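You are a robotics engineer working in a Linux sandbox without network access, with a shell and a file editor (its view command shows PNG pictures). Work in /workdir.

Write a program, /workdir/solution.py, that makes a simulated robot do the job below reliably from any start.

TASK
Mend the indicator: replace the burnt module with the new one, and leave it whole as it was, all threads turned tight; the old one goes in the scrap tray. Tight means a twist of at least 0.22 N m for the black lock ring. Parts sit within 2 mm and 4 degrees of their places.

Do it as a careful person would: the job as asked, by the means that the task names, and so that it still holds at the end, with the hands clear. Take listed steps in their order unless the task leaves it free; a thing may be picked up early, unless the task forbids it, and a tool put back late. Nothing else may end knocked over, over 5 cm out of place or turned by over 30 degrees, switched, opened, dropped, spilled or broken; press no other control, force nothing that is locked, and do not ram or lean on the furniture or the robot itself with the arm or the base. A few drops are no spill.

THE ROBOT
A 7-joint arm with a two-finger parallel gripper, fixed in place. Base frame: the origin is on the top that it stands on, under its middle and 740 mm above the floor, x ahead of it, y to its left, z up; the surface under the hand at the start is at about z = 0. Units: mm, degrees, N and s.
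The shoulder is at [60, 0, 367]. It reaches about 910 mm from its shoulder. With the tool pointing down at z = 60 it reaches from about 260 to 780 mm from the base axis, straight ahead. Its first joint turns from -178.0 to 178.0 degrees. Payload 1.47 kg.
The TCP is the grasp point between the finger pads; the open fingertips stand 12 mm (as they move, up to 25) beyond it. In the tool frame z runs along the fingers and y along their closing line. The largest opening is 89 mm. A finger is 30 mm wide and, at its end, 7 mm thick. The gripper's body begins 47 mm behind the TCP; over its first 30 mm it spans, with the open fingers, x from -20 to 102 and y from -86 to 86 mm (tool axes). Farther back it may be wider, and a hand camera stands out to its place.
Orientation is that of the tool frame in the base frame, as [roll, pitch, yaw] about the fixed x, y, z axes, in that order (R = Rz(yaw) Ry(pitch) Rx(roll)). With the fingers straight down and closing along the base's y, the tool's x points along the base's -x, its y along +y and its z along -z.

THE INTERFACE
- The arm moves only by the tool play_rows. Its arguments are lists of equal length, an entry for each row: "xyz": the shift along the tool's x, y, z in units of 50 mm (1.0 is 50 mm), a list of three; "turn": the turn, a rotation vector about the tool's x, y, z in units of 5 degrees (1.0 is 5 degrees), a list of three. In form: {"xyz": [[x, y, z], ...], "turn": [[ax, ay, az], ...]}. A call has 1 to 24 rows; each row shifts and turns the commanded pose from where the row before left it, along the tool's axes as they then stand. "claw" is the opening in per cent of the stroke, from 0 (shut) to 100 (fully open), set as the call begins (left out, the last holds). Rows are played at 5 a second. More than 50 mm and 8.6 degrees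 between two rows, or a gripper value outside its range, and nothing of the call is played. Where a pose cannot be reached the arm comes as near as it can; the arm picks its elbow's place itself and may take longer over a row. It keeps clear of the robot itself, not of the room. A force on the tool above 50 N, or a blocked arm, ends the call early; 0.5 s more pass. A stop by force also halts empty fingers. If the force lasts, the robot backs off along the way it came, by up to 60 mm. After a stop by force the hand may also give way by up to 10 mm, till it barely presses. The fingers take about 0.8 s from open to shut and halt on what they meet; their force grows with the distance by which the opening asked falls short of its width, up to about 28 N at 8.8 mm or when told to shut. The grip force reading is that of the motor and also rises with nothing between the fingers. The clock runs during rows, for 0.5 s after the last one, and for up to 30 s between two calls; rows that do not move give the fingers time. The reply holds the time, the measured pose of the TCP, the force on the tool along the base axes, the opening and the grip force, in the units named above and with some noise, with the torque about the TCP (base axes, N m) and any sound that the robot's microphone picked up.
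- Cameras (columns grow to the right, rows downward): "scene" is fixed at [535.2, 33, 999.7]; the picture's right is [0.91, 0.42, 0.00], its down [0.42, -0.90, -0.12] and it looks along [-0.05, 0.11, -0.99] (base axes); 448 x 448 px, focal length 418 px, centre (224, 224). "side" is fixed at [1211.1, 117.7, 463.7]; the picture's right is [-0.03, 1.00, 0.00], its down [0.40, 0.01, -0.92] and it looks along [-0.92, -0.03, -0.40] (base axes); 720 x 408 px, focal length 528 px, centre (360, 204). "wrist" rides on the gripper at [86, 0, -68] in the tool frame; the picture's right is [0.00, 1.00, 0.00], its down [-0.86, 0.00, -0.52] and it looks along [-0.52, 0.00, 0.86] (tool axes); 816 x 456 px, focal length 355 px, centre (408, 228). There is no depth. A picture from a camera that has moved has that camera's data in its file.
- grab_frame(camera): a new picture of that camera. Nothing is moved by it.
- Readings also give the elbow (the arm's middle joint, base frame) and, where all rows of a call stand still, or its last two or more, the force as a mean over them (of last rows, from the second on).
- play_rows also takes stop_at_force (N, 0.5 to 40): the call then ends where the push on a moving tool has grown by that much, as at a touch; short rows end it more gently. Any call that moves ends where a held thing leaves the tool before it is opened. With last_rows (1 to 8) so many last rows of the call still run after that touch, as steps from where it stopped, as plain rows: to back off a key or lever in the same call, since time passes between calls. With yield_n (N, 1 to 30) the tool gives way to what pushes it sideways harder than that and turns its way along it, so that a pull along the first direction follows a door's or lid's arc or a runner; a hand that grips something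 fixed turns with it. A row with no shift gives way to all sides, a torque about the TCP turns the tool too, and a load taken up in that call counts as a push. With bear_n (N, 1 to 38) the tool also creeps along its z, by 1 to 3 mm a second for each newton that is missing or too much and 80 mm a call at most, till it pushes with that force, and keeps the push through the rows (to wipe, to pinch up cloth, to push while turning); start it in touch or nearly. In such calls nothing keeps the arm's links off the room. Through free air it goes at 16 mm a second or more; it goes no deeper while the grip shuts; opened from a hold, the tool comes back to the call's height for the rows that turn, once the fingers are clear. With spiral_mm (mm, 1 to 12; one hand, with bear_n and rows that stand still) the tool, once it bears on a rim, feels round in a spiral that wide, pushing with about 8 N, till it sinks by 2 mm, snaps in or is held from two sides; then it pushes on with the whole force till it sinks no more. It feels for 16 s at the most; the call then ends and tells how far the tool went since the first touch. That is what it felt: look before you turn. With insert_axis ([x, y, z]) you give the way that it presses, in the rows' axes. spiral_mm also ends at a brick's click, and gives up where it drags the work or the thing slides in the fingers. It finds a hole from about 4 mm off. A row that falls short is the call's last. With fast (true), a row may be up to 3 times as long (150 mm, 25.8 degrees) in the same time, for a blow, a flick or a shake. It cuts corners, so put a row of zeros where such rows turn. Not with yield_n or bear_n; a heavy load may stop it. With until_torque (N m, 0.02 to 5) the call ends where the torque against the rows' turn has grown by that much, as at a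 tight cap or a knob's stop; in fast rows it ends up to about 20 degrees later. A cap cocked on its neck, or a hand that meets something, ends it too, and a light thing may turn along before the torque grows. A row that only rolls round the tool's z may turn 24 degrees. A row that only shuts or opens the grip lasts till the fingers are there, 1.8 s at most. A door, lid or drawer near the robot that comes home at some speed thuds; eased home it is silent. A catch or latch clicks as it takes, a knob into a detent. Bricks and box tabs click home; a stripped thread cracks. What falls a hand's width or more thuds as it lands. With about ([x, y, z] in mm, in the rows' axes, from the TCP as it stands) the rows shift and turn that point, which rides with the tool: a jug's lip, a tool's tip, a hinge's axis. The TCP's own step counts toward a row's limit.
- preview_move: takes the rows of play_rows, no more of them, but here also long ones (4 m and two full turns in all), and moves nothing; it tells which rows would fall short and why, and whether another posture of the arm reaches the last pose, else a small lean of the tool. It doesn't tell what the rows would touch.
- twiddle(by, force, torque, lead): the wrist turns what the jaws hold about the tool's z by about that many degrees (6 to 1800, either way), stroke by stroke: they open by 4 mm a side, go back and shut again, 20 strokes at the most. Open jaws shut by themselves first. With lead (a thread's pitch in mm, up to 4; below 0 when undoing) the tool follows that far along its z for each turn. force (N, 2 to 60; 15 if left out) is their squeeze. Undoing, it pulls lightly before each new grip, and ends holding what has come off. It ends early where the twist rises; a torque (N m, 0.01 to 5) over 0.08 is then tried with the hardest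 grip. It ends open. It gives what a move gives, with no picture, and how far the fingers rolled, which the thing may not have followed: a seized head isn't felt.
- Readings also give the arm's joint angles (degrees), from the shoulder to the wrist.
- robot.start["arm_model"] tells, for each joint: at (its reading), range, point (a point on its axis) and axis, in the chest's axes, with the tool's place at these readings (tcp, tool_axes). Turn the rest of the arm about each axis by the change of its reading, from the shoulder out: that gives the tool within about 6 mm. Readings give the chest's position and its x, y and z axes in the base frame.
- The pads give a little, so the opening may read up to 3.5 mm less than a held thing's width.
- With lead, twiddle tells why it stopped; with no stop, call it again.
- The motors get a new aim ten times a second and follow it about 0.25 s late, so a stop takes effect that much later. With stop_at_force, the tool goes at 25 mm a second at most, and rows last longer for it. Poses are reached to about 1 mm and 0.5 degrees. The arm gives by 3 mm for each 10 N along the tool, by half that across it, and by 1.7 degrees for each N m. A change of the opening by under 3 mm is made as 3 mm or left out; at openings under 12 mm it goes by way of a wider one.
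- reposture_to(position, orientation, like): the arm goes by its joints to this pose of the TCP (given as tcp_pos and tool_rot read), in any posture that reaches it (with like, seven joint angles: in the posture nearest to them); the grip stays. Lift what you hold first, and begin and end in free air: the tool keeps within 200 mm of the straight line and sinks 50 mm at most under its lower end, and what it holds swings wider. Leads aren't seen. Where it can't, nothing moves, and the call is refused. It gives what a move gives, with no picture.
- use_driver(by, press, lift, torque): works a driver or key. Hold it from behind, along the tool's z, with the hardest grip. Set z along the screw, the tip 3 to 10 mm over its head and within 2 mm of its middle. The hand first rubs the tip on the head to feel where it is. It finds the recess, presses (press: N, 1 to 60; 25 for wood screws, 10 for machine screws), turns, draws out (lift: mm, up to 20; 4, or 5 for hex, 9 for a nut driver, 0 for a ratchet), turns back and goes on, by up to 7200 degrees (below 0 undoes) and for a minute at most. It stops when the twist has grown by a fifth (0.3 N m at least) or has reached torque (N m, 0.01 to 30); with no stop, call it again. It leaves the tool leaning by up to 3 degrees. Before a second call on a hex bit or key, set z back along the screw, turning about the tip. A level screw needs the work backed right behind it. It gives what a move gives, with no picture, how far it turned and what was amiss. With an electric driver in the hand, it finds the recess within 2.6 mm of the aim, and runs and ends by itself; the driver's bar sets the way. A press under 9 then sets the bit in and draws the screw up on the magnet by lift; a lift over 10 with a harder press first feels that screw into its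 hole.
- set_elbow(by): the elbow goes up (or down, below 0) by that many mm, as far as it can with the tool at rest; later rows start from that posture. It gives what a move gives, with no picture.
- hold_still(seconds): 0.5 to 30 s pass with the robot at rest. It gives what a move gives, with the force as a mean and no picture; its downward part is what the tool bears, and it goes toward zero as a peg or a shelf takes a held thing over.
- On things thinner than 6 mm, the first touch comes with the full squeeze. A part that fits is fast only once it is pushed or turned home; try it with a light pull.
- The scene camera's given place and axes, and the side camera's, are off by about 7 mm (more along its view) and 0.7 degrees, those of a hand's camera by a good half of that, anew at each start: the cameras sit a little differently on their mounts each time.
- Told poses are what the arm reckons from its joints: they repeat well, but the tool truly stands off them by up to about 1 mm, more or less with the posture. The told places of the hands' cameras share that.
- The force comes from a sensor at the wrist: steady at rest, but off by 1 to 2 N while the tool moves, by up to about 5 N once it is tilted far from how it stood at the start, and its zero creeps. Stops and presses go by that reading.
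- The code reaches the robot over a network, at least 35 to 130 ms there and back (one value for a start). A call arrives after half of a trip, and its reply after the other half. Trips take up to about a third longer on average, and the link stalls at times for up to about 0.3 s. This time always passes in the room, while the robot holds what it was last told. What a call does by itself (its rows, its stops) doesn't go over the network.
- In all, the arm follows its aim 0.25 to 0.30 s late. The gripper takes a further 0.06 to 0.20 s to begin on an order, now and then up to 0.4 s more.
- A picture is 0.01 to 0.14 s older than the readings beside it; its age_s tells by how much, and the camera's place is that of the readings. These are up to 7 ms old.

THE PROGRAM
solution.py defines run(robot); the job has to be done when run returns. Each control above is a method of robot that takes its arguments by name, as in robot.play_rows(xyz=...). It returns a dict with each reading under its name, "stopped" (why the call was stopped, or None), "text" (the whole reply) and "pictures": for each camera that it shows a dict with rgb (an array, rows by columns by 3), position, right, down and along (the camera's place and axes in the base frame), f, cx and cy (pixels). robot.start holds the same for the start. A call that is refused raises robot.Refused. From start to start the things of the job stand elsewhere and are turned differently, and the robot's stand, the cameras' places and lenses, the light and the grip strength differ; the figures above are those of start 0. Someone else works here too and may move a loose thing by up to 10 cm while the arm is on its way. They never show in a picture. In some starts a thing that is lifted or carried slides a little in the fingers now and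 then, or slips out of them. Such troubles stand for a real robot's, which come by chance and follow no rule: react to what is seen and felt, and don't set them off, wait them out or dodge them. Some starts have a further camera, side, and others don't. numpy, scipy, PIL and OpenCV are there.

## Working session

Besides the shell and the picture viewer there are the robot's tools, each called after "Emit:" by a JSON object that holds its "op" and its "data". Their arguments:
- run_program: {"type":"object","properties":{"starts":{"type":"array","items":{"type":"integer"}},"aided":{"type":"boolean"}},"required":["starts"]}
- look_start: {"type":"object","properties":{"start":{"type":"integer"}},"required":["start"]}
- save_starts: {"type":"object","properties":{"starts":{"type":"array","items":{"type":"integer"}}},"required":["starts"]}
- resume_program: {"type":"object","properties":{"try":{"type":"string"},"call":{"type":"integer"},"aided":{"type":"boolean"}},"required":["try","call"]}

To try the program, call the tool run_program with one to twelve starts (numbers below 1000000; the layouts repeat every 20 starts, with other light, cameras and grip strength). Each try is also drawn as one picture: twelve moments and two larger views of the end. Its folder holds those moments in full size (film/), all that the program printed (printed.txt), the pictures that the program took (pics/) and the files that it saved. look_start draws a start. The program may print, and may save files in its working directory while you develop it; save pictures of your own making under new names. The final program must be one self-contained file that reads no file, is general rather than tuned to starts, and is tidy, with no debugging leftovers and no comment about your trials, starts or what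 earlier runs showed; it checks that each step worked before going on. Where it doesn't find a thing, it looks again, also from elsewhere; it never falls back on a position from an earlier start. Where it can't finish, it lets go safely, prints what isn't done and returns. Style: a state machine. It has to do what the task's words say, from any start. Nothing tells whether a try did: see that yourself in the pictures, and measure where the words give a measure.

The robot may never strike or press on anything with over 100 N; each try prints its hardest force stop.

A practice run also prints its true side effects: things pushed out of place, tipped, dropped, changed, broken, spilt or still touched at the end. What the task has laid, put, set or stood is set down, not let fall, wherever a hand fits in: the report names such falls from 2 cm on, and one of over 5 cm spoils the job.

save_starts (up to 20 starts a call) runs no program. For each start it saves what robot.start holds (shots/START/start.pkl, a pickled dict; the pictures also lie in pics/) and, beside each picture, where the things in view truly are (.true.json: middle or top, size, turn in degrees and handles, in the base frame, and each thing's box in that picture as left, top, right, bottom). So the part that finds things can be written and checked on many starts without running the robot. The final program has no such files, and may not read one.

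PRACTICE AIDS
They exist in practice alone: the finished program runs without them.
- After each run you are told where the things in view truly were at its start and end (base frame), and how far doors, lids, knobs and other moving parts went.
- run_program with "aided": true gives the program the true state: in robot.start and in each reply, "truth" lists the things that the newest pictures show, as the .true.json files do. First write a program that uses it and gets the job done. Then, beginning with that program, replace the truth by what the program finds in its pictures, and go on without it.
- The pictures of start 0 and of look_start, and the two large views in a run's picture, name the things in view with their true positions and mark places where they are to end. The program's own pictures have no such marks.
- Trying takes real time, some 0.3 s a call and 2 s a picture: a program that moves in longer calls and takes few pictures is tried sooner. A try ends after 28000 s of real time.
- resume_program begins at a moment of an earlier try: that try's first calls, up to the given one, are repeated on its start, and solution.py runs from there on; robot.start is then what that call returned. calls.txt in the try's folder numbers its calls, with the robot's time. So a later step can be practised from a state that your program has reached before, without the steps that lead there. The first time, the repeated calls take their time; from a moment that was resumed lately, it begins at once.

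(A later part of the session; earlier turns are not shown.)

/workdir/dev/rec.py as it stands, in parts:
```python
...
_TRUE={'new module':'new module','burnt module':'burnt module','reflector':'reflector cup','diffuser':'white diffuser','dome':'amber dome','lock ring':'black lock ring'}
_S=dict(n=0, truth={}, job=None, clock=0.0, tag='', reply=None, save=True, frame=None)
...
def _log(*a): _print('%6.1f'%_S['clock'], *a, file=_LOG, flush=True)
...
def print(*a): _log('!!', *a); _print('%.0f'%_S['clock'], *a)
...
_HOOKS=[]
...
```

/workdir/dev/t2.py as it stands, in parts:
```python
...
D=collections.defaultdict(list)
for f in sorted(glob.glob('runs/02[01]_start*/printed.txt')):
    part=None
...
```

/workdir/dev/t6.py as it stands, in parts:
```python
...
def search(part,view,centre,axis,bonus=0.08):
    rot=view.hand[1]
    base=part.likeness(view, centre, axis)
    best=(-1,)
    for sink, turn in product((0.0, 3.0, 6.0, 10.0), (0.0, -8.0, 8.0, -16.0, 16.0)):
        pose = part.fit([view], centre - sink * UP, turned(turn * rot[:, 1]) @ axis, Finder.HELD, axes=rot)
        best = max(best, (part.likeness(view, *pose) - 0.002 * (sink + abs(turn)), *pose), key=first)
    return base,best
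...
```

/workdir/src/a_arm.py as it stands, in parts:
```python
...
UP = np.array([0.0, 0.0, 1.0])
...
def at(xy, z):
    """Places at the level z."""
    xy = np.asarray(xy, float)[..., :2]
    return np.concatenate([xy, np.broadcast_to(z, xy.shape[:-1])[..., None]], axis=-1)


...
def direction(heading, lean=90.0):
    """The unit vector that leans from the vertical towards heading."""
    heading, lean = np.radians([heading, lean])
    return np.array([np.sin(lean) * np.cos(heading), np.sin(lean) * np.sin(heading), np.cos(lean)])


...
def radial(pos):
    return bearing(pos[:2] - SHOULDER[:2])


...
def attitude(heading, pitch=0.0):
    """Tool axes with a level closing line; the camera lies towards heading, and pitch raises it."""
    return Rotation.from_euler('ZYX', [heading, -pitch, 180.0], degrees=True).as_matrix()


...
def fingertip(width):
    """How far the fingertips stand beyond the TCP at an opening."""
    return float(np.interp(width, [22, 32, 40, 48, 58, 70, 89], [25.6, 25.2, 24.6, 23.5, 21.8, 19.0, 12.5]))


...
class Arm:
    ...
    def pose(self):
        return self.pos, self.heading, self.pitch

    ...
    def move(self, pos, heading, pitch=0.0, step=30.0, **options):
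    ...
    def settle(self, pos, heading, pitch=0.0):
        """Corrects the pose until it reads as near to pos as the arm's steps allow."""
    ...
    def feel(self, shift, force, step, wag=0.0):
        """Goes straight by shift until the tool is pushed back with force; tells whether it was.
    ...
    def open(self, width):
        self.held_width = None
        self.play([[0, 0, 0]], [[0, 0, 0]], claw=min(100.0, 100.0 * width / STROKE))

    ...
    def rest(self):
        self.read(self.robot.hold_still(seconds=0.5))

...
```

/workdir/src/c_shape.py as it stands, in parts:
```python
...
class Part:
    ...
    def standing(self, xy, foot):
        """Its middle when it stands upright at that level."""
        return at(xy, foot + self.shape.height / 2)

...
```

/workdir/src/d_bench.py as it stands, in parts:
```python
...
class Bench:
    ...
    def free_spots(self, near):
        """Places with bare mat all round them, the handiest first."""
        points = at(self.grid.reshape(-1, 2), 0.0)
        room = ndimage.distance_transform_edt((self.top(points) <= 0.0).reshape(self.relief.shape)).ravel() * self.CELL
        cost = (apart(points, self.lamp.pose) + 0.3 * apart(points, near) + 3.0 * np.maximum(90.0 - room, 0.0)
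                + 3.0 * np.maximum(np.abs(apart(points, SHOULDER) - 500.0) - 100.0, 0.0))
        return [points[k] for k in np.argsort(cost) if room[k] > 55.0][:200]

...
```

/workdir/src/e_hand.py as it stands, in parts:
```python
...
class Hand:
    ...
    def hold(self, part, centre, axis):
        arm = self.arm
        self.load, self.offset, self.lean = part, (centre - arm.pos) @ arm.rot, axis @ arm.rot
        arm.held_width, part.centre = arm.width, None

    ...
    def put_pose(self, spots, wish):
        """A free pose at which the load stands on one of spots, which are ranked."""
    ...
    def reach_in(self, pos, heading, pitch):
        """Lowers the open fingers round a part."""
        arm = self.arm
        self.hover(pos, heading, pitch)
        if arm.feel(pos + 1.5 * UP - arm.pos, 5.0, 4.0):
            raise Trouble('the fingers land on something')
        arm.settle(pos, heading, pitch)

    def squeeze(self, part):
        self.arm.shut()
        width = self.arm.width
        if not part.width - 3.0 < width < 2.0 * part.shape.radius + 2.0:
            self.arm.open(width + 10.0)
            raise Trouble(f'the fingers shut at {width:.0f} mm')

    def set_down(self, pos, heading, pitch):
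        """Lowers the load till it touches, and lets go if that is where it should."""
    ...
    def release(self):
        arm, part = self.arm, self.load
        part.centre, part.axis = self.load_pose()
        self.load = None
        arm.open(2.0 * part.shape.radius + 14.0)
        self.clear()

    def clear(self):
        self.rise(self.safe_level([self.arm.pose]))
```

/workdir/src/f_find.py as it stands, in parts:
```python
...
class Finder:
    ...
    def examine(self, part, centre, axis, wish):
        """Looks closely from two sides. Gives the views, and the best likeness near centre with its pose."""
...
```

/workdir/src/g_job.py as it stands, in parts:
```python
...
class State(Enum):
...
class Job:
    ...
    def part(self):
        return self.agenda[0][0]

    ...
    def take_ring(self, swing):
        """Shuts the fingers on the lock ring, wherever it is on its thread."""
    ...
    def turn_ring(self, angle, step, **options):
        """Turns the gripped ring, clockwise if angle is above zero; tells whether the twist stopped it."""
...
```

```bash
cd /workdir; cat src/c_shape.py; cat dev/rec.py; cat mk.sh; cat dev/ed.py
```

```text
# ---------------------------------------------------------------- the parts

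class Shape:
    """A round body, given by its cross-section: (radius, height) corners, anticlockwise from its foot.

    Its own frame has the origin halfway up its axis. marks are circles drawn on its ends."""

    def __init__(self, section, marks=()):
        self.corners = np.array(section, float)
        self.radius, self.height = self.corners.max(axis=0)
        self.corners[:, 1] -= self.height / 2
        self.marks = [(r, z - self.height / 2) for r, z in marks]
        sides = np.roll(self.corners, -1, axis=0) - self.corners
        self.normals = sides[:, ::-1] * [1.0, -1.0] / np.linalg.norm(sides, axis=1, keepdims=True)
        self.solid = np.zeros((int(self.height * 8) + 17, int(self.radius * 8) + 9), np.uint8)
        cv2.fillPoly(self.solid, [np.round((self.corners + [0, self.height / 2 + 1]) * 8).astype(np.int32)], 1)
        self.hull = np.array([r * direction(angle) + z * UP for r, z in self.corners for angle in range(0, 360, 20)])

    def depth(self, axis):
        """How far the body reaches below its middle."""
        return -float((self.hull @ frame(axis)[2]).min())

    def contains(self, points):
        column = np.minimum(np.hypot(points[..., 0], points[..., 1]) * 8 + 0.5, self.solid.shape[1] - 1)
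        row = np.clip((points[..., 2] + self.height / 2 + 1) * 8 + 0.5, 0, self.solid.shape[0] - 1)
        return self.solid[row.astype(int), column.astype(int)] > 0

    def hides(self, eye, points):
        """Which points the body hides from eye."""
        way = eye - points
        way /= np.linalg.norm(way, axis=1, keepdims=True)
        size = np.hypot(self.radius, self.height / 2)
        depth = np.maximum(np.linspace(-size, size, 48) - (points * way).sum(axis=1, keepdims=True), 0.0)
        return self.contains(points[:, None] + depth[..., None] * way[:, None]).any(axis=1)

    def lines(self, eye, spacing=1.3):
        """The outline, rims and marks that show from eye, as points and tangents."""
        away, facing = np.hypot(eye[0], eye[1]) + 1e-6, np.arctan2(eye[1], eye[0])
        found = []

        def add(r, z, angle, normal, tangent=None):
            r, z, angle = np.broadcast_arrays(r, z, angle + facing)
            out = np.stack([np.cos(angle), np.sin(angle), 0 * angle], axis=1)
            points = r[:, None] * out + z[:, None] * UP
            way = out[:, [1, 0, 2]] * [-1.0, 1.0, 0.0] if tangent is None else tangent[0] * out + tangent[1] * UP
            found.append((points, way, points + 0.35 * (normal[0] * out + normal[1] * UP)))

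        def circle(r):
            return np.linspace(-np.pi, np.pi, int(2 * np.pi * r / spacing), endpoint=False)

        for k, (r, z) in enumerate(self.corners):
            before, after = self.normals[k - 1], self.normals[k]
            if r > 0 and before[0] * after[1] > before[1] * after[0]:
                angle = circle(r)
                lit = [n[0] * (away * np.cos(angle) - r) + n[1] * (eye[2] - z) > 0 for n in (before, after)]
                add(r, z, angle[lit[0] | lit[1] if before @ after < 0.82 else lit[0] ^ lit[1]], before + after)
            cosine = (r - after[1] * (eye[2] - z) / after[0]) / away if after[0] > 0.01 else 1.0
            if abs(cosine) < 1:
                side = self.corners[(k + 1) % len(self.corners)] - (r, z)
                count = max(1, int(np.linalg.norm(side) * away / np.linalg.norm(eye) / spacing))
                s = (np.arange(count) + 0.5) / count
                for angle in (np.arccos(cosine), -np.arccos(cosine)):
                    add(r + s * side[0], z + s * side[1], angle, after, side / np.linalg.norm(side))
        for r, z in self.marks:
            if (eye[2] - z) * z > 0:
                add(r, z, circle(r), (0.0, 2.0 * np.sign(z)))
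        points, tangents, lifted = (np.concatenate(column) for column in zip(*found))
        seen = ~self.hides(eye, lifted)
        return points[seen], tangents[seen]


def arc(r, z, radius, steps):
    """Corners of a rounded upper edge about (r, z)."""
    return [(r + radius * np.cos(angle), z + radius * np.sin(angle)) for angle in np.linspace(0, np.pi / 2, steps)]


class Part:
    """A part of the lamp, and where it was last known to be; centre is None while that isn't on the bench.

    width is what the jaws read on it, seat the height of its foot when it is put into the lamp, bite how far
    past its middle the fingertips reach, and colour a mask with the least share of the part that it covers."""

    def __init__(self, name, shape, width, seat, bite, colour):
        self.name, self.shape, self.width, self.seat, self.bite, self.colour = name, shape, width, seat, bite, colour
        self.centre, self.axis, self.fellows = None, UP, []

    def standing(self, xy, foot):
        """Its middle when it stands upright at that level."""
        return at(xy, foot + self.shape.height / 2)

    def hull(self, centre, axis):
        return centre + self.shape.hull @ frame(axis).T

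    def top(self, points, margin):
        if self.centre is None:
            return np.zeros(len(points))
        reach = apart(self.hull(self.centre, self.axis), self.centre).max()
        return (apart(points, self.centre) < reach + margin) * (self.centre[2] + self.shape.depth(-self.axis))

    def screens(self, centre):
        """The other parts that are near enough to hide some of it."""
        return [other for other in self.fellows if other.centre is not None
                and apart(other.centre, centre) < self.shape.radius + other.shape.radius + 15.0
                and other.centre[2] + other.shape.height / 2 > centre[2] - self.shape.height / 2]

    def lines(self, view, centre, rot, spacing=1.3):
        """The points and tangents that show in a view, in its own frame."""
        points, tangents = self.shape.lines((view.eye - centre) @ rot, spacing)
        for other in self.screens(centre):
            axes = frame(other.axis)
            clear = ~other.shape.hides((view.eye - other.centre) @ axes, (centre + points @ rot.T - other.centre) @ axes)
            points, tangents = points[clear], tangents[clear]
        return points, tangents

    def scan(self, view, centre, axis, reach):
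        """The best match within reach of centre, at the same height: its score and its place."""
        rot, scale = frame(axis), view.scale(centre)
        points, tangents = self.lines(view, centre, rot, max(1.3, 2.5 / scale))
        score, shift = view.scan(centre + points @ rot.T, tangents @ rot.T, reach * scale)
        return score, view.cast(view.project(centre) + shift, centre[2])

    def fit(self, views, centre, axis, spread, reaches=(6, 4, 3, 2.5, 2, 1.5, 1.5), axes=np.eye(3)):
        """Refines a pose; spread limits its shift along and its turn about each of axes."""
        rest = frame(axis)

        def pose(values):
            return centre + axes @ values[:3], turned(axes @ values[3:]) @ rest

        def place(values, view, points):
            middle, rot = pose(values)
            return middle + points @ rot.T

        middle, rot = pose(align(views, lambda values, view: self.lines(view, *pose(values)), place, spread, reaches))
        return middle, rot[:, 2]

    def likeness(self, view, centre, axis):
        """How well the picture shows the part in this pose, from 0 to 1."""
        score = self.scan(view, centre, axis, 0.0)[0]
        whole = view.cover(self.hull(centre, axis))
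        if score <= 0.0 or not whole.any():
            return 0.0
        bare = whole.copy()
        for other in self.screens(centre):
            bare &= ~view.cover(other.hull(other.centre, other.axis))
        name, least = self.colour
        return score * min(1.0, view.colours[name][bare if bare.sum() > 0.15 * whole.sum() else whole].mean() / least)


def lamp_parts():
    module = Shape([(0, 0), (11, 0), (11, 13.4), (0, 13.4)], [(5.3, 13.4)])
    reflector = Shape([(14.3, 0), (17.7, 0), (17.7, 18), (15.1, 18), (15.1, 24), (14, 24), (7.2, 15.4), (14.3, 15)])
    diffuser = Shape([(15.6, 0), (17.8, 0), (17.8, 12.5), (15.1, 15.7), (0, 15.7), (0, 7), (15.6, 7)])
    dome = Shape([(19, 0), (24.5, 0), *arc(23.5, 2.3, 1.0, 4), (21.1, 3.3), *arc(11.1, 33, 10.0, 8),
                  (0, 43), (0, 41), (12, 41), (19, 33)])
    ring = Shape([(25.1, 0), (28.7, 0), (28.7, 16), (21.7, 16), (21.7, 12), (25.1, 12)])
    parts = (Part('new module', module, 22.0, 44.0, 0.7, ('pale', 0.15)),
             Part('burnt module', module, 22.0, 44.0, 0.7, ('dark', 0.5)),
             Part('reflector', reflector, 35.3, 44.0, 6.0, ('pale', 0.1)),
             Part('diffuser', diffuser, 35.7, 62.0, 4.9, ('pale', 0.85)),
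             Part('dome', dome, 42.0, 44.0, 7.5, ('amber', 0.4)),
             Part('lock ring', ring, 57.6, 40.0, 6.0, ('dark', 0.25)))
    for part in parts:
        part.fellows = [other for other in parts if other is not part]
    return parts


# ---- development recorder (not part of the final program)
import pickle as _pk, time as _tm
np.set_printoptions(precision=2, suppress=True, linewidth=200)
_TRUE={'new module':'new module','burnt module':'burnt module','reflector':'reflector cup','diffuser':'white diffuser','dome':'amber dome','lock ring':'black lock ring'}
_S=dict(n=0, truth={}, job=None, clock=0.0, tag='', reply=None, save=True, frame=None)
def _t(part):
    t=_S['truth'].get(_TRUE[part.name]); return t and (t['centre'], 'tilt', t['tilt'], 'yaw', t['yaw'])
_LOG=open('log.txt','w')
def _log(*a): _print('%6.1f'%_S['clock'], *a, file=_LOG, flush=True)
_print=print
def print(*a): _log('!!', *a); _print('%.0f'%_S['clock'], *a)
class _Robot:
    def __init__(s, r): s.r=r; s.start=r.start; s.Refused=r.Refused
    def __getattr__(s, name):
        f=getattr(s.r, name)
        def call(**kw):
            r=f(**kw); _S['clock']=r.get('clock', _S['clock'])
            if name=='grab_frame': _S['truth']={t['name']:t for t in r.get('truth', [])}; _S['frame']=r['pictures'][kw['camera']]
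            else: _S['reply']=r
            st=r.get('stopped')
            if st and 'asked' not in st: _log('   STOP', name, st[:200], r.get('tcp_pos'), r.get('ft_force'))
            for k,v in r.items():
                if ('sound' in k or 'heard' in k) and v: _log('   SOUND', k, v)
            return r
        return call
def _wrap(cls, name, after=None, before=None):
    f=getattr(cls, name)
    def g(self, *a, **k):
        m=before(self, *a, **k) if before else None
        r=f(self, *a, **k)
        if after: after(self, r, m, *a, **k)
        return r
    setattr(cls, name, g)
def _look(self, v, m):
    _S['n']+=1; j=_S['job']; p=dict(_S['frame']); rgb=p.pop('rgb'); v.n=_S['n']
    if _S['save']:
        held=j.hand.load and (j.hand.load.name, *j.hand.load_pose())
        _pk.dump(dict(pic=p, png=cv2.imencode('.png', np.asarray(rgb))[1], eye=v.told_eye, pos=v.hand[0], rot=v.hand[1], width=v.hand[2], mount=self.mount, truth=_S['truth'], held=held,
                      parts={q.name:(q.centre,q.axis) for q in j.parts}, lamp=j.lamp.pose), open('shot_%03d_%s.pkl'%(_S['n'], _S['tag']), 'wb'))
_wrap(Eyes, 'look', _look)
def _state(name):
    def b(j):
        p=j.agenda[0][0].name.replace(' ','') if j.agenda else ''
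        _S['tag']=name+'_'+p; _log(name.upper(), p, 'q', np.round(_S['reply']['joint angles']) if _S['reply'] else '')
    _wrap(Job, name, None, b)
for _n in 'survey unscrew locate pick park scrap seat tighten verify leave'.split(): _state(_n)
_wrap(Lamp, 'calibrate', lambda s, r, m, *a: _log('  cal', r[0], 'score %.2f'%r[1], s.pose, _t(s.dome)))
_J=[]
_wrap(Finder, 'judge', lambda s, r, m, *a: _J.append(r))
def _study(s, r, m, part, *a):
    b=max(_J, key=first); _log('  study', part.name, 'like %.2f/%.2f n%d'%(max(x[0] for x in _J[:2]), b[0], len(_J)), 'raw', b[1], 'tilt %.1f'%tilt(b[2]), '->', r[1][1], '#%d'%_S['n'], 'T', _t(part)); _J.clear()
_wrap(Finder, 'examine', _study, lambda *a: _J.clear())
_wrap(Arm, 'unfold', lambda s, r, m, *a: _log('  unfold', m, '->', np.round(s.joints)), lambda s, *a: np.round(s.joints))
Job.PATIENCE = 14
_wrap(Finder, 'take_hold', lambda s, r, m, part, c: _log('  hold', part.name, s.hand.load_pose()[0], 'd', s.hand.load_pose()[0]-c, 'tcp', s.arm.pos, 'h %.1f p %.1f w %.1f'%(s.arm.heading, s.arm.pitch, s.arm.width), '#%d'%_S['n'], 'T', _t(part)))
_wrap(Finder, 'shows', lambda s, r, m, part: _log('  shows', part.name, r, '%.2f'%_J[-1][0], _J[-1][1]-part.centre, '#%d'%_S['n'], 'T', _t(part)))
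_wrap(Finder, 'check_load', lambda s, r, m: _log('  load', s.hand.load_pose()[0], 'moved', s.hand.offset-m[0], 'lean %.1f>%.1f'%(righting(m[1]), righting(s.hand.lean)), 'w', s.arm.width, '#%d'%_S['n'], 'T', _t(s.hand.load)), lambda s: (s.hand.offset, s.hand.lean))
_wrap(Finder, 'find_tray', lambda s, r, m, t: _log('  tray', t.name, t.pose, 'T', (_S['truth'].get(t.name) or {}).get('centre')))
def _feel(s, r, m, shift, *a):
    h=_S['job'].hand; x=''
    if h.load is not None:
        c=h.load_pose()[0]; x='foot %.1f'%(c[2]-h.load.shape.height/2)
        if apart(c, _S['job'].lamp.pose)<5: x+=' off %s'%((c-_S['job'].home(h.load))@turned(s.heading*UP))[:2]
    _log('  feel %.1f'%shift[2], r, s.pos, 'p %.1f'%s.pitch, _S['reply']['ft_force'], x)
_wrap(Arm, 'feel', _feel)
_wrap(Job, 'turn_ring', lambda s, r, m, *a, **k: a[0]!=1.5 and _log('  turn', a, k, r, 'by %.1f'%wrap(m-s.arm.heading), s.arm.pos, _S['reply']['ft_force'], 'Tz', s.arm.twist, 'w', s.arm.width), lambda s, *a, **k: s.arm.heading)
_TW=[]
_wrap(Job, 'turn_ring', lambda s, r, m, *a, **k: a[0]==1.5 and _TW.append(s.arm.twist))
def _yaw(s):
    s.robot.grab_frame(camera='wrist'); return _t(s.ring)
_wrap(Job, 'turn_tight', lambda s, r, m, *a: (_log('  tight', a, r, _TW, 'from', m, 'to', _yaw(s)), _TW.clear()), lambda s, *a: _yaw(s))
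_HOOKS=[]
def run(robot):
    j=_S['job']=Job(_Robot(robot))
    for h in _HOOKS: h(j)
    j.run(); _log('end; setbacks', j.setbacks, 'cpu %.0f'%_tm.process_time())
#!/bin/bash
# mk.sh [extra files]: builds solution.py from src/, with dev extras appended
cd /workdir && cat src/*.py "$@" > solution.py && python3 -m py_compile solution.py && wc -l solution.py
def sub(path, old, new):
    s=open(path).read()
    assert s.count(old)==1, (path, old, s.count(old))
    open(path,'w').write(s.replace(old,new))
def between(path, a, b, new):
    s=open(path).read(); i=s.index(a); j=len(s) if b is None else s.index(b, i)
    open(path,'w').write(s[:i]+new+s[j:])
A,B,C,D,E,F,G=('src/'+n+'.py' for n in 'a_arm b_view c_shape d_bench e_hand f_find g_job'.split())
```

```bash
cd /workdir; python3 - <<'E'
import glob,re,collections
c=collections.Counter()
for f in glob.glob('runs/026_*/log.txt'):
    last=None
    for l in open(f):
        if 'TRIAL' in l: last='ok' if ' ok ' in l else 'JAM'
        if 'LIFT' in l:
            name=re.search(r'LIFT (.*) (plain|wag) (\w+)',l).groups(); c[(name[0],name[1],last,name[2])]+=1
for k in sorted(c): print(k,c[k])
E
for d in runs/02[345]_*; do f=$d/log.txt; [ -f $f ] || f=$d/printed.txt; grep -H "STOP\|!!\|SOUND" $f | sed 's/runs\///; s/\/log.txt//; s/\/printed.txt//' | cut -c1-190 | head -8; done
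```

```text
('diffuser', 'plain', 'ok', 'DRAG') 1
('dome', 'plain', 'JAM', 'stays') 1
('dome', 'plain', 'ok', 'stays') 5
('dome', 'wag', 'ok', 'stays') 6
('lock ring', 'plain', 'JAM', 'DRAG') 6
('lock ring', 'plain', 'JAM', 'stays') 20
('lock ring', 'plain', 'ok', 'DRAG') 5
('lock ring', 'plain', 'ok', 'stays') 39
024_start45: 365.2    STOP play_rows stopped in row 5: the held thing left the tool; the commanded pose is now the measured one [565.6, 69.9, 91.1] [0.0, -0.2, 0.3]
025_start100: 434.8 !! the dome does not go into its seat
025_start100: 671.9 !! the indicator is mended
025_start102: 532.6 !! the lock ring does not go into its seat
025_start102: 599.2 !! the lock ring does not go into its seat
025_start102: 802.8 !! the indicator is mended
025_start103: 657.4 !! the indicator is mended
025_start106: 234.3    STOP play_rows stopped in row 5: the held thing left the tool; the commanded pose is now the measured one [460.3, 9.5, 66.2] [0.0, -0.1, -0.1]
025_start106: 234.3 !! park: it slipped out of the fingers
025_start106: 636.2 !! the indicator is mended
025_start107: 631.8 !! the indicator is mended
025_start108: 609.4 !! the indicator is mended
025_start109: 640.2 !! the indicator is mended
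025_start110: 628.3 !! the indicator is mended
025_start117: 620.6 !! the indicator is mended
025_start32: 146.5    STOP play_rows stopped in row 12: the held thing left the tool; the commanded pose is now the measured one [420.0, -210.2, 40.3] [0.0, 0.0, -0.1]
025_start32: 146.5 !! park: it slipped out of the fingers
025_start32: 235.3 !! park: it does not land where it should
025_start32: 242.5 !! park: it does not land where it should
025_start32: 249.4 !! park: it does not land where it should
025_start32: 256.3 !! park: it does not land where it should
025_start32: 263.1 !! park: it does not land where it should
025_start32: 270.1 !! park: it does not land where it should
025_start41: 673.9 !! the indicator is mended
025_start59: 769.0 !! the indicator is mended
```

```bash
cd /workdir; cat src/b_view.py; ls runs | tail -50 | tr '\n' ' '
```

```text
# ---------------------------------------------------------------- pictures

def crosses_box(eye, points, low, high):
    """Which lines of sight from eye to points pass through a box."""
    way = points - eye
    way = np.where(np.abs(way) < 1e-9, 1e-9, way)
    lower, upper = (low - eye) / way, (high - eye) / way
    enter, leave = np.minimum(lower, upper).max(axis=-1), np.maximum(lower, upper).min(axis=-1)
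    return (enter < leave) & (enter < 1.0) & (leave > 0.0)


def firmness(slope):
    """Between 0 for the picture's grain and 1 for a clear edge."""
    return np.clip((slope - 0.12) / 0.45, 0.0, 1.0)


class View:
    """One picture with its camera; hand is the pose and opening of the gripper that carries the camera."""

    def __init__(self, picture, eye=None, hand=None):
        self.rgb = np.asarray(picture['rgb'], np.float32)
        self.tone = cv2.GaussianBlur(np.sqrt(self.rgb + 12.0), (0, 0), 0.7)
        self.f, self.middle = picture['f'], np.array([picture['cx'], picture['cy']]) - 0.5
        self.told_eye = np.array(picture['position'] if eye is None else eye, float)
        self.told_axes = np.array([picture[name] for name in ('right', 'down', 'along')], float)
        self.hand = hand
        self.remount(np.zeros(6))

    @cached_property
    def coarse(self):
        """The same view at half the size, in which a rough guess still meets the edges."""
        right, down, along = self.axes
        cx, cy = (self.middle + 0.5) / 2
        rgb = cv2.resize(self.rgb, None, fx=0.5, fy=0.5, interpolation=cv2.INTER_AREA)
        return View(dict(rgb=rgb, f=self.f / 2, cx=cx, cy=cy, right=right, down=down, along=along), self.eye, self.hand)

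    def remount(self, mount):
        """Corrects the camera by a shift and a turn in its own axes."""
        self.eye = self.told_eye + mount[:3] @ self.told_axes
        self.axes = turned(mount[3:]) @ self.told_axes

    def project(self, points):
        local = (points - self.eye) @ self.axes.T
        return self.middle + self.f * local[..., :2] / np.maximum(local[..., 2:], 1e-3)

    def cast(self, pixels, z):
        """Where the rays through pixels meet the level z."""
        rays = (pixels - self.middle) / self.f @ self.axes[:2] + self.axes[2]
        return self.eye + rays * (z - self.eye[2]) / np.minimum(rays[..., 2:], -1e-3)

    def scale(self, point):
        """Pixels for each mm at a point."""
        return self.f / max((point - self.eye) @ self.axes[2], 40.0)

    def sample(self, image, pixels):
        """The image's values at rows of pixels; zero outside it."""
        return cv2.remap(image, np.clip(pixels, -9.0, 9000.0).astype(np.float32), None, cv2.INTER_LINEAR)

    def sees(self, points):
        """Which points lie in the picture and are not behind a finger."""
        pixels = self.project(points)
        seen = np.all((pixels > 4.0) & (pixels < np.array(self.rgb.shape[1::-1]) - 5.0), axis=-1)
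        if self.hand is not None:
            pos, rot, width = self.hand
            eye, local = (self.eye - pos) @ rot, (points - pos) @ rot
            for low, high in finger_boxes(width - 0.6, fingertip(width), 1.8):
                seen &= ~crosses_box(eye, local, low, high)
        return seen

    @cached_property
    def colours(self):
        hue, vivid, bright = cv2.split(cv2.cvtColor(cv2.GaussianBlur(self.rgb, (0, 0), 0.8) / 255.0, cv2.COLOR_RGB2HSV))
        mat = (hue > 145) & (hue < 203) & (vivid > 0.2) & (bright > 0.08)
        usual = np.median(bright[mat]) if mat.any() else 0.35
        masks = {'mat': mat,
                 'amber': (hue > 16) & (hue < 37) & (vivid > 0.5) & (bright > 0.28),
                 'yellow': (hue > 38) & (hue < 58) & (vivid > 0.42) & (bright > 0.15),
                 'red': ((hue < 12) | (hue > 345)) & (vivid > 0.42) & (bright > 0.15),
                 'pale': (vivid < 0.27) & (bright > 0.85 * usual),
                 'dark': ~mat & (vivid < 0.55) & (bright < 1.15 * usual)}
        return {name: mask.astype(np.float32) for name, mask in masks.items()}

    @cached_property
    def field(self):
        """Edges as vectors at twice their normal's angle, so that clutter cancels along a line."""
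        dx, dy = (cv2.Sobel(self.tone, -1, *order) / 8.0 for order in ((1, 0), (0, 1)))
        xx, yy, xy = (cv2.GaussianBlur(part.sum(axis=2), (0, 0), 0.6) for part in (dx * dx, dy * dy, dx * dy))
        return np.stack([xx - yy, 2.0 * xy], axis=2) * (firmness(np.sqrt(xx + yy)) / (xx + yy + 1e-9))[..., None]

    def normals(self, points, tangents):
        pixels = self.project(points)
        along = self.project(points + 0.1 * tangents) - pixels
        return pixels, along[:, ::-1] * [1.0, -1.0] / (np.linalg.norm(along, axis=1, keepdims=True) + 1e-9)

    def scan(self, points, tangents, reach):
        """Slides model lines over the picture; gives the share of them on edges at best, and that shift."""
        seen = self.sees(points)
        if seen.sum() < max(10, 0.4 * len(points)):
            return 0.0, np.zeros(2)
        pixels, normals = self.normals(points[seen], tangents[seen])
        cells, reach = np.round(pixels).astype(int), int(reach)
        low, high = cells.min(axis=0), cells.max(axis=0)
        patch = cv2.warpAffine(self.field, np.float32([[1, 0, reach - low[0]], [0, 1, reach - low[1]]]),
                               tuple((high - low + 2 * reach + 1).tolist()), flags=cv2.INTER_NEAREST)
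        windows = sliding_window_view(patch, (2 * reach + 1,) * 2, axis=(0, 1))[tuple((cells - low).T[::-1])]
        wanted = np.stack([normals[:, 0] ** 2 - normals[:, 1] ** 2, 2.0 * normals.prod(axis=1)], axis=1)
        scores = np.tensordot(wanted.astype(np.float32), windows, 2) / max(len(cells), 0.75 * len(points))
        row, column = np.unravel_index(scores.argmax(), scores.shape)
        return float(scores[row, column]), np.array([column - reach, row - reach], float)

    def edges(self, points, tangents, reach):
        """For points of model lines: the nearest edge across each, its normal and its firmness."""
        pixels, normals = self.normals(points, tangents)
        steps = np.arange(-np.ceil(2 * reach) - 2, np.ceil(2 * reach) + 3) / 2.0
        line, along = pixels[:, None] + steps[:, None] * normals[:, None], normals[:, None, ::-1] * [-1.0, 1.0]
        colour = sum(self.sample(self.tone, line + s * along) for s in (-1.2, 0.0, 1.2)) / 3.0
        slope = np.linalg.norm(colour[:, 2:] - colour[:, :-2], axis=2)
        before, peak, after = slope[:, :-2], slope[:, 1:-1], slope[:, 2:]
        merit = (peak >= before) * (peak > after) * np.sqrt(np.minimum(peak, 2.5)) * np.exp(-(steps[2:-2] / reach) ** 2)
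        pick = np.arange(len(points)), merit.argmax(axis=1)
        bend = np.minimum(before[pick] - 2 * peak[pick] + after[pick], -1e-6)
        offsets = steps[2:-2][pick[1]] + 0.25 * np.clip((before[pick] - after[pick]) / bend, -1, 1)
        return pixels + offsets[:, None] * normals, normals, firmness(peak[pick]) * (merit[pick] > 0)

    def cover(self, points):
        """A mask of all that lies within the outline of points."""
        mask = np.zeros(self.rgb.shape[:2], np.uint8)
        hull = cv2.convexHull(np.round(np.clip(self.project(points), -3000, 3000)).astype(np.int32))
        return cv2.fillConvexPoly(mask, hull, 1) > 0

    def patches(self, mask, z, least, most):
        """The middles, at the level z, of the mask's patches whose area in square mm lies between two limits."""
        _, _, stats, pixels = cv2.connectedComponentsWithStats(mask.astype(np.uint8))
        return [middle for middle, area in zip(self.cast(pixels[1:], z), stats[1:, cv2.CC_STAT_AREA])
                if least < area / self.scale(middle) ** 2 < most and apart(middle, SHOULDER) < 900.0]


class Eyes:
    """Takes pictures. The hand camera's place is reckoned from the TCP and corrected by mount."""

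    def __init__(self, arm):
        self.arm, self.mount = arm, np.zeros(6)
        self.lever = None

    def look(self):
        arm = self.arm
        arm.rest()
        picture = arm.robot.grab_frame(camera='wrist')['pictures']['wrist']
        axes = np.array([picture[name] for name in ('right', 'down', 'along')], float)
        if self.lever is None:
            self.lever = axes @ (picture['position'] - arm.pos)
        view = View(picture, arm.pos + self.lever @ axes, (arm.pos, arm.rot, arm.width))
        view.remount(self.mount)
        return view

    def overview(self):
        return View(self.arm.robot.grab_frame(camera='scene')['pictures']['scene'])


def align(views, lines, place, spread, reaches, start=None):
    """Fits parameters so that model lines lie on the edges of the views.

    lines(values, view) gives points and tangents in the model's own frame, and place(values, view, points)
    puts such points into the base frame. spread tells how far each parameter may stray from start."""
    spread = np.array(spread, float)
    values = start = np.zeros(len(spread)) if start is None else start
    for reach in reaches:
        matches = []
        for view in views:
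            points, tangents = lines(values, view)
            world = place(values, view, points)
            tangents, seen = place(values, view, points + tangents) - world, view.sees(world)
            if seen.sum() >= 8:
                matches.append((view, points[seen], *view.edges(world[seen], tangents[seen], reach)))
        if not matches:
            break

        def misses(trial):
            return np.concatenate([((view.project(place(trial, view, points)) - found) * normals).sum(axis=1)
                                   for view, points, found, normals, _ in matches])

        trust = np.concatenate([match[4] for match in matches])
        miss = misses(values)
        slope = np.stack([(misses(values + 0.01 * unit) - miss) / 0.01 for unit in np.eye(len(values))], axis=1)
        step = np.zeros(len(values))
        for _ in range(4):
            weight = trust / (1.0 + ((miss + slope @ step) / (0.3 * reach)) ** 2) ** 2
            step = -np.linalg.solve(slope.T @ (weight[:, None] * slope) + np.diag(spread ** -2),
                                    slope.T @ (weight * miss) + (values - start) / spread ** 2)
        values = values + step
    return values
021_start29 021_start31 021_start32 021_start33 021_start36 021_start43 021_start59 022_start22 022_start28 022_start31 022_start32 023_start28 023_start31 023_start32 024_start24 024_start31 024_start32 024_start34 024_start35 024_start37 024_start38 024_start41 024_start45 024_start53 024_start56 024_start59 025_start100 025_start102 025_start103 025_start106 025_start107 025_start108 025_start109 025_start110 025_start117 025_start32 025_start41 025_start59 026_start100 026_start102 026_start103 026_start107 026_start108 026_start109 026_start110 026_start117 026_start31 026_start32 026_start41 026_start59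 
```

```bash
cd /workdir; for d in runs/0*; do f=$d/log.txt; [ -f $f ] || f=$d/printed.txt; [ -f $f ] && awk -v d=$(basename $d) '/ (UNSCREW|LOCATE|PICK|PARK|SCRAP|SEAT|TIGHTEN) /{st=$2" "$3} /left the tool/{sub(/.*measured one/,""); print d, st, $0}' $f; done | cut -c1-120; ls runs/025_start32 | head -20
```

```text
006_start0   t 190.1
021_start20 PARK dome  [459.3, -59.0, 73.8] [0.4, -0.1, -0.1]
021_start20 SEAT lockring  [450.4, 199.5, 123.2] [0.9, -0.3, -0.5]
021_start27 PARK lockring  [499.6, 250.7, 123.4] [-0.6, -0.6, -0.7]
021_start27 PARK dome  [591.4, 250.3, 129.4] [0.0, -0.4, -0.6]
021_start33 SEAT lockring  [504.1, -180.4, 123.4] [0.5, 0.4, 0.6]
024_start45 SEAT newmodule  [565.6, 69.9, 91.1] [0.0, -0.2, 0.3]
025_start106 PARK reflector  [460.3, 9.5, 66.2] [0.0, -0.1, -0.1]
025_start32 PARK lockring  [420.0, -210.2, 40.3] [0.0, 0.0, -0.1]
calls.txt
film
film.png
log.txt
pics
printed.txt
shot_001_survey_lockring.pkl
shot_002_survey_lockring.pkl
shot_003_survey_lockring.pkl
shot_004_survey_lockring.pkl
shot_005_survey_lockring.pkl
shot_006_survey_lockring.pkl
shot_007_survey_lockring.pkl
shot_008_survey_lockring.pkl
shot_009_survey_lockring.pkl
shot_010_unscrew_lockring.pkl
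shot_011_park_lockring.pkl
shot_012_locate_lockring.pkl
shot_013_locate_lockring.pkl
shot_014_locate_lockring.pkl
```

```bash
cd /workdir; cp -r src old/src5; cat > dev/x_unit.py <<'E'

def _tr(*names):
    j=_S['job']; out=[]
    for n in names:
        t=_S['truth'].get(_TRUE[n])
        out.append('%s:%s'%(n[:4], t and ('%.0f,%.0f,z%.0f,t%d'%(t['centre'][0]-j.lamp.pose[0], t['centre'][1]-j.lamp.pose[1], t['centre'][2], t['tilt']))))
    return ' '.join(out)
def _z(n):
    t=_S['truth'].get(_TRUE[n]); return t and t['centre'][2]
def _hook(j):
    arm, hand=j.arm, j.hand
    def peek(): arm.rest(); j.robot.grab_frame(camera='wrist')
    def grip(part, bite, heading):
        home=j.home(part); pos=home+(fingertip(part.width)-bite)*UP
        arm.open(2*part.shape.radius+14); hand.reach_in(pos, heading, 0.0); hand.squeeze(part)
        hand.hold(part, home-((home-arm.pos)@arm.rot[:,1])*arm.rot[:,1], UP)
    def cycle(part, bite, low, k, rng, names):
        heading=radial(j.lamp.pose)+rng.uniform(-40,40)
        grip(part, bite, heading); w=arm.width; z0=arm.pos[2]
        wag=7.5*(k%2)
        stuck=arm.feel((47.0 if part is j.dome else 18.0)*UP, 15.0, 1.0, wag)
        arm.move(at(arm.pos, z0+62), heading, step=15.0); peek()
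        _log('LIFT', part.name, 'wag' if wag else 'plain', 'w', w, 'stuck' if stuck else '', 'rise %.0f'%(arm.pos[2]-z0), _tr(*names))
        if not low(): return False
        r=[0.0,0.0,0.8,0.8][k%4]; a=rng.uniform(0,360)
        aim=j.home(part)-attitude(heading)@hand.offset
        arm.settle(aim+r*direction(a)+(48.0 if part is j.dome else 18.0)*UP, heading)
        hs=[]
        for _ in range(2):
            t=arm.feel((aim[2]-7-arm.pos[2])*UP, 4.0, 1.0, 7.5); hs.append(round(arm.pos[2]-aim[2],1))
            if t and hs[-1]<3: break
        arm.move(arm.pos, heading); hand.release(); peek()
        _log('SEAT', part.name, 'r', r, hs, _tr(*names))
        return hs[-1]<3
    def exp():
        ring, dome=j.ring, j.dome
        for _ in range(10):
            j.take_ring(-j.SWING); j.turn_ring(-2.0*j.SWING, 20.0)
            if ring.centre[2]>j.home(ring)[2]-2.0 and not arm.feel(5.0*UP, 4.0, 1.0): break
        arm.feel(-8*UP, 3.0, 1.0); arm.open(72); hand.clear(); peek(); _S['save']=False
        _log('LOOSE', _tr('lock ring','dome'))
        rng=np.random.default_rng(int(abs(j.lamp.pose[0]*1000)))
        for k in range(8):
            if not cycle(dome, 3.0, lambda: (_z('diffuser') or 99)<72, k, rng, ('lock ring','dome','diffuser')): j.agenda=[]; return State.END
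        _S['save']=True
        heading=radial(j.lamp.pose); grip(dome, 3.0, heading); ring.centre=None
        arm.feel(47*UP, 15.0, 1.0, 7.5); hand.CRUISE=65.0
        spots=j.bench.free_spots(arm.pos); pose=hand.put_pose(spots, radial(spots[0])); hand.set_down(*pose)
        ring.centre=ring.standing(dome.centre, 0.0); dome.centre=dome.standing(dome.centre, 0.0)
        j.finder.examine(dome, dome.centre, UP, pose[1]); _log('PARKED', _tr('lock ring','dome'))
        _S['save']=False
        for k in range(8):
            if not cycle(j.diffuser, 19.8, lambda: (_z('reflector') or 0)>100, k, rng, ('diffuser','reflector','burnt module')): j.agenda=[]; return State.END
        _S['save']=True
        j.finder.examine(j.diffuser, j.home(j.diffuser), UP, heading)
        grip(j.diffuser, 19.8, heading); j.stack[1].centre=None; arm.feel(18*UP, 15.0, 1.0, 7.5); arm.move(arm.pos+30*UP, heading); hand.CRUISE=75.0
        spots=j.bench.free_spots(arm.pos); pos, heading, pitch=hand.put_pose(spots, radial(spots[0])); hand.set_down(pos+6*UP, heading, pitch)
        j.finder.examine(j.diffuser, j.diffuser.standing(j.diffuser.centre, 18.0), UP, heading); _log('PARKED', _tr('diffuser','reflector'))
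        j.agenda=[]; return State.END
    def safe():
        try: return exp()
        except Trouble as e:
            _log('ABORT', e); j.agenda=[]; return State.END
    j.handlers[State.UNSCREW]=safe
_HOOKS.append(_hook)
E
./mk.sh dev/rec.py dev/x_unit.py
```

```text
1599 solution.py
```

Emit:
{"op": "run_program", "data": {"starts": [100,102,103,107,108,109,110,117,41,59], "aided": true}}

```text
start 100: the program ran to its end; ended at 270 s after 156 calls; force stops 1, the hardest at 52 N; side effects: rw lens is still touched; picture: runs/027_start100/film.png
truly, at the start (base frame, mm): new module middle [682.0, 67.0, 11.0], turned -154.0 degrees; amber dome middle [450.0, 70.0, 65.0], turned 180.0 degrees; black lock ring middle [450.0, 70.0, 43.0], turned 180.0 degrees; scrap top [230.0, -20.0, 4.0], turned 180.0 degrees; leaflet middle [405.0, -258.0, 133.0], turned 172.0 degrees; scrap tray middle [230.0, -20.0, 10.0], turned 180.0 degrees; spares tray middle [682.0, 67.0, 10.0], turned -154.0 degrees
truly, at the end (base frame, mm): new module middle [682.0, 67.0, 11.0], turned -154.0 degrees; amber dome middle [450.0, 69.0, 70.0], turned -165.0 degrees; black lock ring middle [450.0, 70.0, 48.0], turned 92.0 degrees; scrap top [230.0, -20.0, 4.0], turned 180.0 degrees; spares tray middle [682.0, 67.0, 10.0], turned -154.0 degrees; scrap tray middle [230.0, -20.0, 10.0], turned 180.0 degrees; leaflet middle [405.0, -258.0, 133.0], turned 172.0 degrees
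270 not done: the lock ring is not seen to be home and tight

start 102: the program ran to its end; ended at 191 s after 105 calls; force stops 0; side effects: none; picture: runs/027_start102/film.png
truly, at the start (base frame, mm): new module middle [678.0, -21.0, 11.0], turned -158.0 degrees; amber dome middle [450.0, -30.0, 65.0], turned 180.0 degrees; black lock ring middle [450.0, -30.0, 43.0], turned 180.0 degrees; scrap top [230.0, -120.0, 4.0], turned 180.0 degrees
truly, at the end (base frame, mm): new module middle [678.0, -21.0, 11.0], turned -158.0 degrees; amber dome middle [451.0, -30.0, 65.0], turned -175.0 degrees; black lock ring middle [450.0, -30.0, 48.0], turned 53.0 degrees; scrap top [230.0, -120.0, 4.0], turned 180.0 degrees; spares tray middle [678.0, -21.0, 10.0], turned -158.0 degrees; scrap tray middle [230.0, -120.0, 10.0], turned 180.0 degrees; leaflet middle [327.0, -358.0, 133.0], turned -175.0 degrees
191 not done: the lock ring is not seen to be home and tight

start 103: the program ran to its end; ended at 175 s after 98 calls; force stops 0; side effects: none; picture: runs/027_start103/film.png
truly, at the start (base frame, mm): new module middle [732.0, 13.0, 11.0], turned -179.0 degrees; amber dome middle [550.0, 70.0, 65.0], turned 180.0 degrees; black lock ring middle [550.0, 70.0, 43.0], turned 180.0 degrees; scrap top [330.0, -20.0, 4.0], turned 180.0 degrees; scrap tray middle [330.0, -20.0, 10.0], turned 180.0 degrees; leaflet middle [441.0, -255.0, 133.0], turned -175.0 degrees; spares tray middle [732.0, 13.0, 10.0], turned -179.0 degrees
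truly, at the end (base frame, mm): new module middle [732.0, 13.0, 11.0], turned -179.0 degrees; amber dome middle [550.0, 69.0, 65.0], turned -174.0 degrees; black lock ring middle [550.0, 70.0, 48.0], turned 46.0 degrees; scrap top [330.0, -20.0, 4.0], turned 180.0 degrees; spares tray middle [732.0, 13.0, 10.0], turned -179.0 degrees; scrap tray middle [330.0, -20.0, 10.0], turned 180.0 degrees; leaflet middle [441.0, -255.0, 133.0], turned -175.0 degrees
175 not done: the lock ring is not seen to be home and tight

start 107: the program ran to its end; ended at 146 s after 88 calls; force stops 0; side effects: none; picture: runs/027_start107/film.png
truly, at the start (base frame, mm): new module middle [692.0, 61.0, 11.0], turned -172.0 degrees; amber dome middle [500.0, 120.0, 65.0], turned 180.0 degrees; black lock ring middle [500.0, 120.0, 43.0], turned 180.0 degrees; scrap tray middle [280.0, 30.0, 10.0], turned 180.0 degrees; leaflet middle [487.0, -167.0, 133.0], turned -174.0 degrees
truly, at the end (base frame, mm): new module middle [692.0, 61.0, 11.0], turned -172.0 degrees; amber dome middle [500.0, 120.0, 65.0], turned -179.0 degrees; black lock ring middle [500.0, 120.0, 48.0], turned 62.0 degrees; scrap top [280.0, 30.0, 4.0], turned 180.0 degrees; spares tray middle [692.0, 61.0, 10.0], turned -172.0 degrees; scrap tray middle [280.0, 30.0, 10.0], turned 180.0 degrees; leaflet middle [487.0, -167.0, 133.0], turned -174.0 degrees
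146 not done: the lock ring is not seen to be home and tight

start 108: the program ran to its end; ended at 189 s after 110 calls; force stops 0; side effects: none; picture: runs/027_start108/film.png
truly, at the start (base frame, mm): new module middle [594.0, 9.0, 11.0], turned 150.0 degrees; amber dome middle [450.0, 70.0, 65.0], turned 180.0 degrees; black lock ring middle [450.0, 70.0, 43.0], turned 180.0 degrees; scrap top [230.0, -20.0, 4.0], turned 180.0 degrees; spares tray middle [594.0, 9.0, 10.0], turned 150.0 degrees; scrap tray middle [230.0, -20.0, 10.0], turned 180.0 degrees
truly, at the end (base frame, mm): new module middle [594.0, 9.0, 11.0], turned 150.0 degrees; amber dome middle [450.0, 70.0, 65.0], turned -174.0 degrees; black lock ring middle [450.0, 70.0, 48.0], turned 68.0 degrees; scrap top [230.0, -20.0, 4.0], turned 180.0 degrees; spares tray middle [594.0, 9.0, 10.0], turned 150.0 degrees; scrap tray middle [230.0, -20.0, 10.0], turned 180.0 degrees; leaflet middle [475.0, -248.0, 133.0], turned -172.0 degrees
189 not done: the lock ring is not seen to be home and tight

start 109: the program ran to its end; ended at 181 s after 102 calls; force stops 0; side effects: none; picture: runs/027_start109/film.png
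truly, at the start (base frame, mm): new module middle [323.0, 640.0, 11.0], turned -112.0 degrees; amber dome middle [280.0, 450.0, 65.0], turned -90.0 degrees; black lock ring middle [280.0, 450.0, 43.0], turned -90.0 degrees; scrap top [370.0, 230.0, 4.0], turned -90.0 degrees; scrap tray middle [370.0, 230.0, 10.0], turned -90.0 degrees; leaflet middle [558.0, 441.0, 133.0], turned -90.0 degrees; spares tray middle [323.0, 640.0, 10.0], turned -112.0 degrees
truly, at the end (base frame, mm): new module middle [323.0, 640.0, 11.0], turned -112.0 degrees; amber dome middle [280.0, 450.0, 65.0], turned -93.0 degrees; black lock ring middle [280.0, 450.0, 48.0], turned 148.0 degrees; scrap top [370.0, 230.0, 4.0], turned -90.0 degrees; spares tray middle [323.0, 640.0, 10.0], turned -112.0 degrees; scrap tray middle [370.0, 230.0, 10.0], turned -90.0 degrees; leaflet middle [558.0, 441.0, 133.0], turned -90.0 degrees
181 not done: the lock ring is not seen to be home and tight

start 110: the program ran to its end; ended at 180 s after 101 calls; force stops 0; side effects: none; picture: runs/027_start110/film.png
truly, at the start (base frame, mm): new module middle [652.0, -40.0, 11.0], turned 169.0 degrees; amber dome middle [500.0, 20.0, 65.0], turned 180.0 degrees; black lock ring middle [500.0, 20.0, 43.0], turned 180.0 degrees; scrap tray middle [280.0, -70.0, 10.0], turned 180.0 degrees; spares tray middle [652.0, -40.0, 10.0], turned 169.0 degrees
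truly, at the end (base frame, mm): new module middle [652.0, -40.0, 11.0], turned 169.0 degrees; amber dome middle [500.0, 20.0, 65.0], turned -168.0 degrees; black lock ring middle [500.0, 20.0, 48.0], turned 71.0 degrees; scrap top [280.0, -70.0, 4.0], turned 180.0 degrees; spares tray middle [652.0, -40.0, 10.0], turned 169.0 degrees; scrap tray middle [280.0, -70.0, 10.0], turned 180.0 degrees; leaflet middle [579.0, -278.0, 133.0], turned 178.0 degrees
180 not done: the lock ring is not seen to be home and tight

start 117: the program ran to its end; ended at 183 s after 105 calls; force stops 0; side effects: none; picture: runs/027_start117/film.png
truly, at the start (base frame, mm): new module middle [547.0, -84.0, 11.0], turned -178.0 degrees; amber dome middle [400.0, 20.0, 65.0], turned 180.0 degrees; black lock ring middle [400.0, 20.0, 43.0], turned 180.0 degrees; scrap top [180.0, -70.0, 4.0], turned 180.0 degrees; spares tray middle [547.0, -84.0, 10.0], turned -178.0 degrees
truly, at the end (base frame, mm): new module middle [547.0, -84.0, 11.0], turned -178.0 degrees; amber dome middle [400.0, 20.0, 65.0], turned 177.0 degrees; black lock ring middle [400.0, 20.0, 48.0], turned 56.0 degrees; scrap top [180.0, -70.0, 4.0], turned 180.0 degrees; spares tray middle [547.0, -84.0, 10.0], turned -178.0 degrees; scrap tray middle [180.0, -70.0, 10.0], turned 180.0 degrees; leaflet middle [333.0, -274.0, 133.0], turned -177.0 degrees
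183 not done: the lock ring is not seen to be home and tight

start 41: the program ran to its end; ended at 192 s after 110 calls; force stops 0; side effects: none; picture: runs/027_start41/film.png
truly, at the start (base frame, mm): new module middle [191.0, -401.0, 11.0], turned 5.0 degrees; amber dome middle [400.0, -370.0, 65.0], turned 0.0 degrees; black lock ring middle [400.0, -370.0, 43.0], turned 0.0 degrees; scrap top [620.0, -280.0, 4.0], turned 0.0 degrees; leaflet middle [402.0, -104.0, 133.0], turned 1.0 degrees; spares tray middle [191.0, -401.0, 10.0], turned 5.0 degrees; scrap tray middle [620.0, -280.0, 10.0], turned 0.0 degrees
truly, at the end (base frame, mm): new module middle [191.0, -401.0, 11.0], turned 5.0 degrees; amber dome middle [400.0, -370.0, 65.0], turned 9.0 degrees; black lock ring middle [400.0, -370.0, 48.0], turned -109.0 degrees; scrap top [620.0, -280.0, 4.0], turned 0.0 degrees; spares tray middle [191.0, -401.0, 10.0], turned 5.0 degrees; leaflet middle [402.0, -104.0, 133.0], turned 1.0 degrees; scrap tray middle [620.0, -280.0, 10.0], turned 0.0 degrees
192 not done: the lock ring is not seen to be home and tight

start 59: the program ran to its end; ended at 223 s after 117 calls; force stops 0; side effects: none; picture: runs/027_start59/film.png
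truly, at the start (base frame, mm): new module middle [503.0, -206.0, 11.0], turned -172.0 degrees; amber dome middle [350.0, -80.0, 65.0], turned 180.0 degrees; black lock ring middle [350.0, -80.0, 43.0], turned 180.0 degrees; scrap top [130.0, -170.0, 4.0], turned 180.0 degrees
truly, at the end (base frame, mm): new module middle [503.0, -206.0, 11.0], turned -172.0 degrees; amber dome middle [350.0, -80.0, 65.0], turned 177.0 degrees; black lock ring middle [350.0, -80.0, 48.0], turned 63.0 degrees; scrap top [130.0, -170.0, 4.0], turned 180.0 degrees; spares tray middle [503.0, -206.0, 10.0], turned -172.0 degrees; scrap tray middle [130.0, -170.0, 10.0], turned 180.0 degrees; leaflet middle [238.0, -423.0, 133.0], turned -177.0 degrees
223 not done: the lock ring is not seen to be home and tight
```

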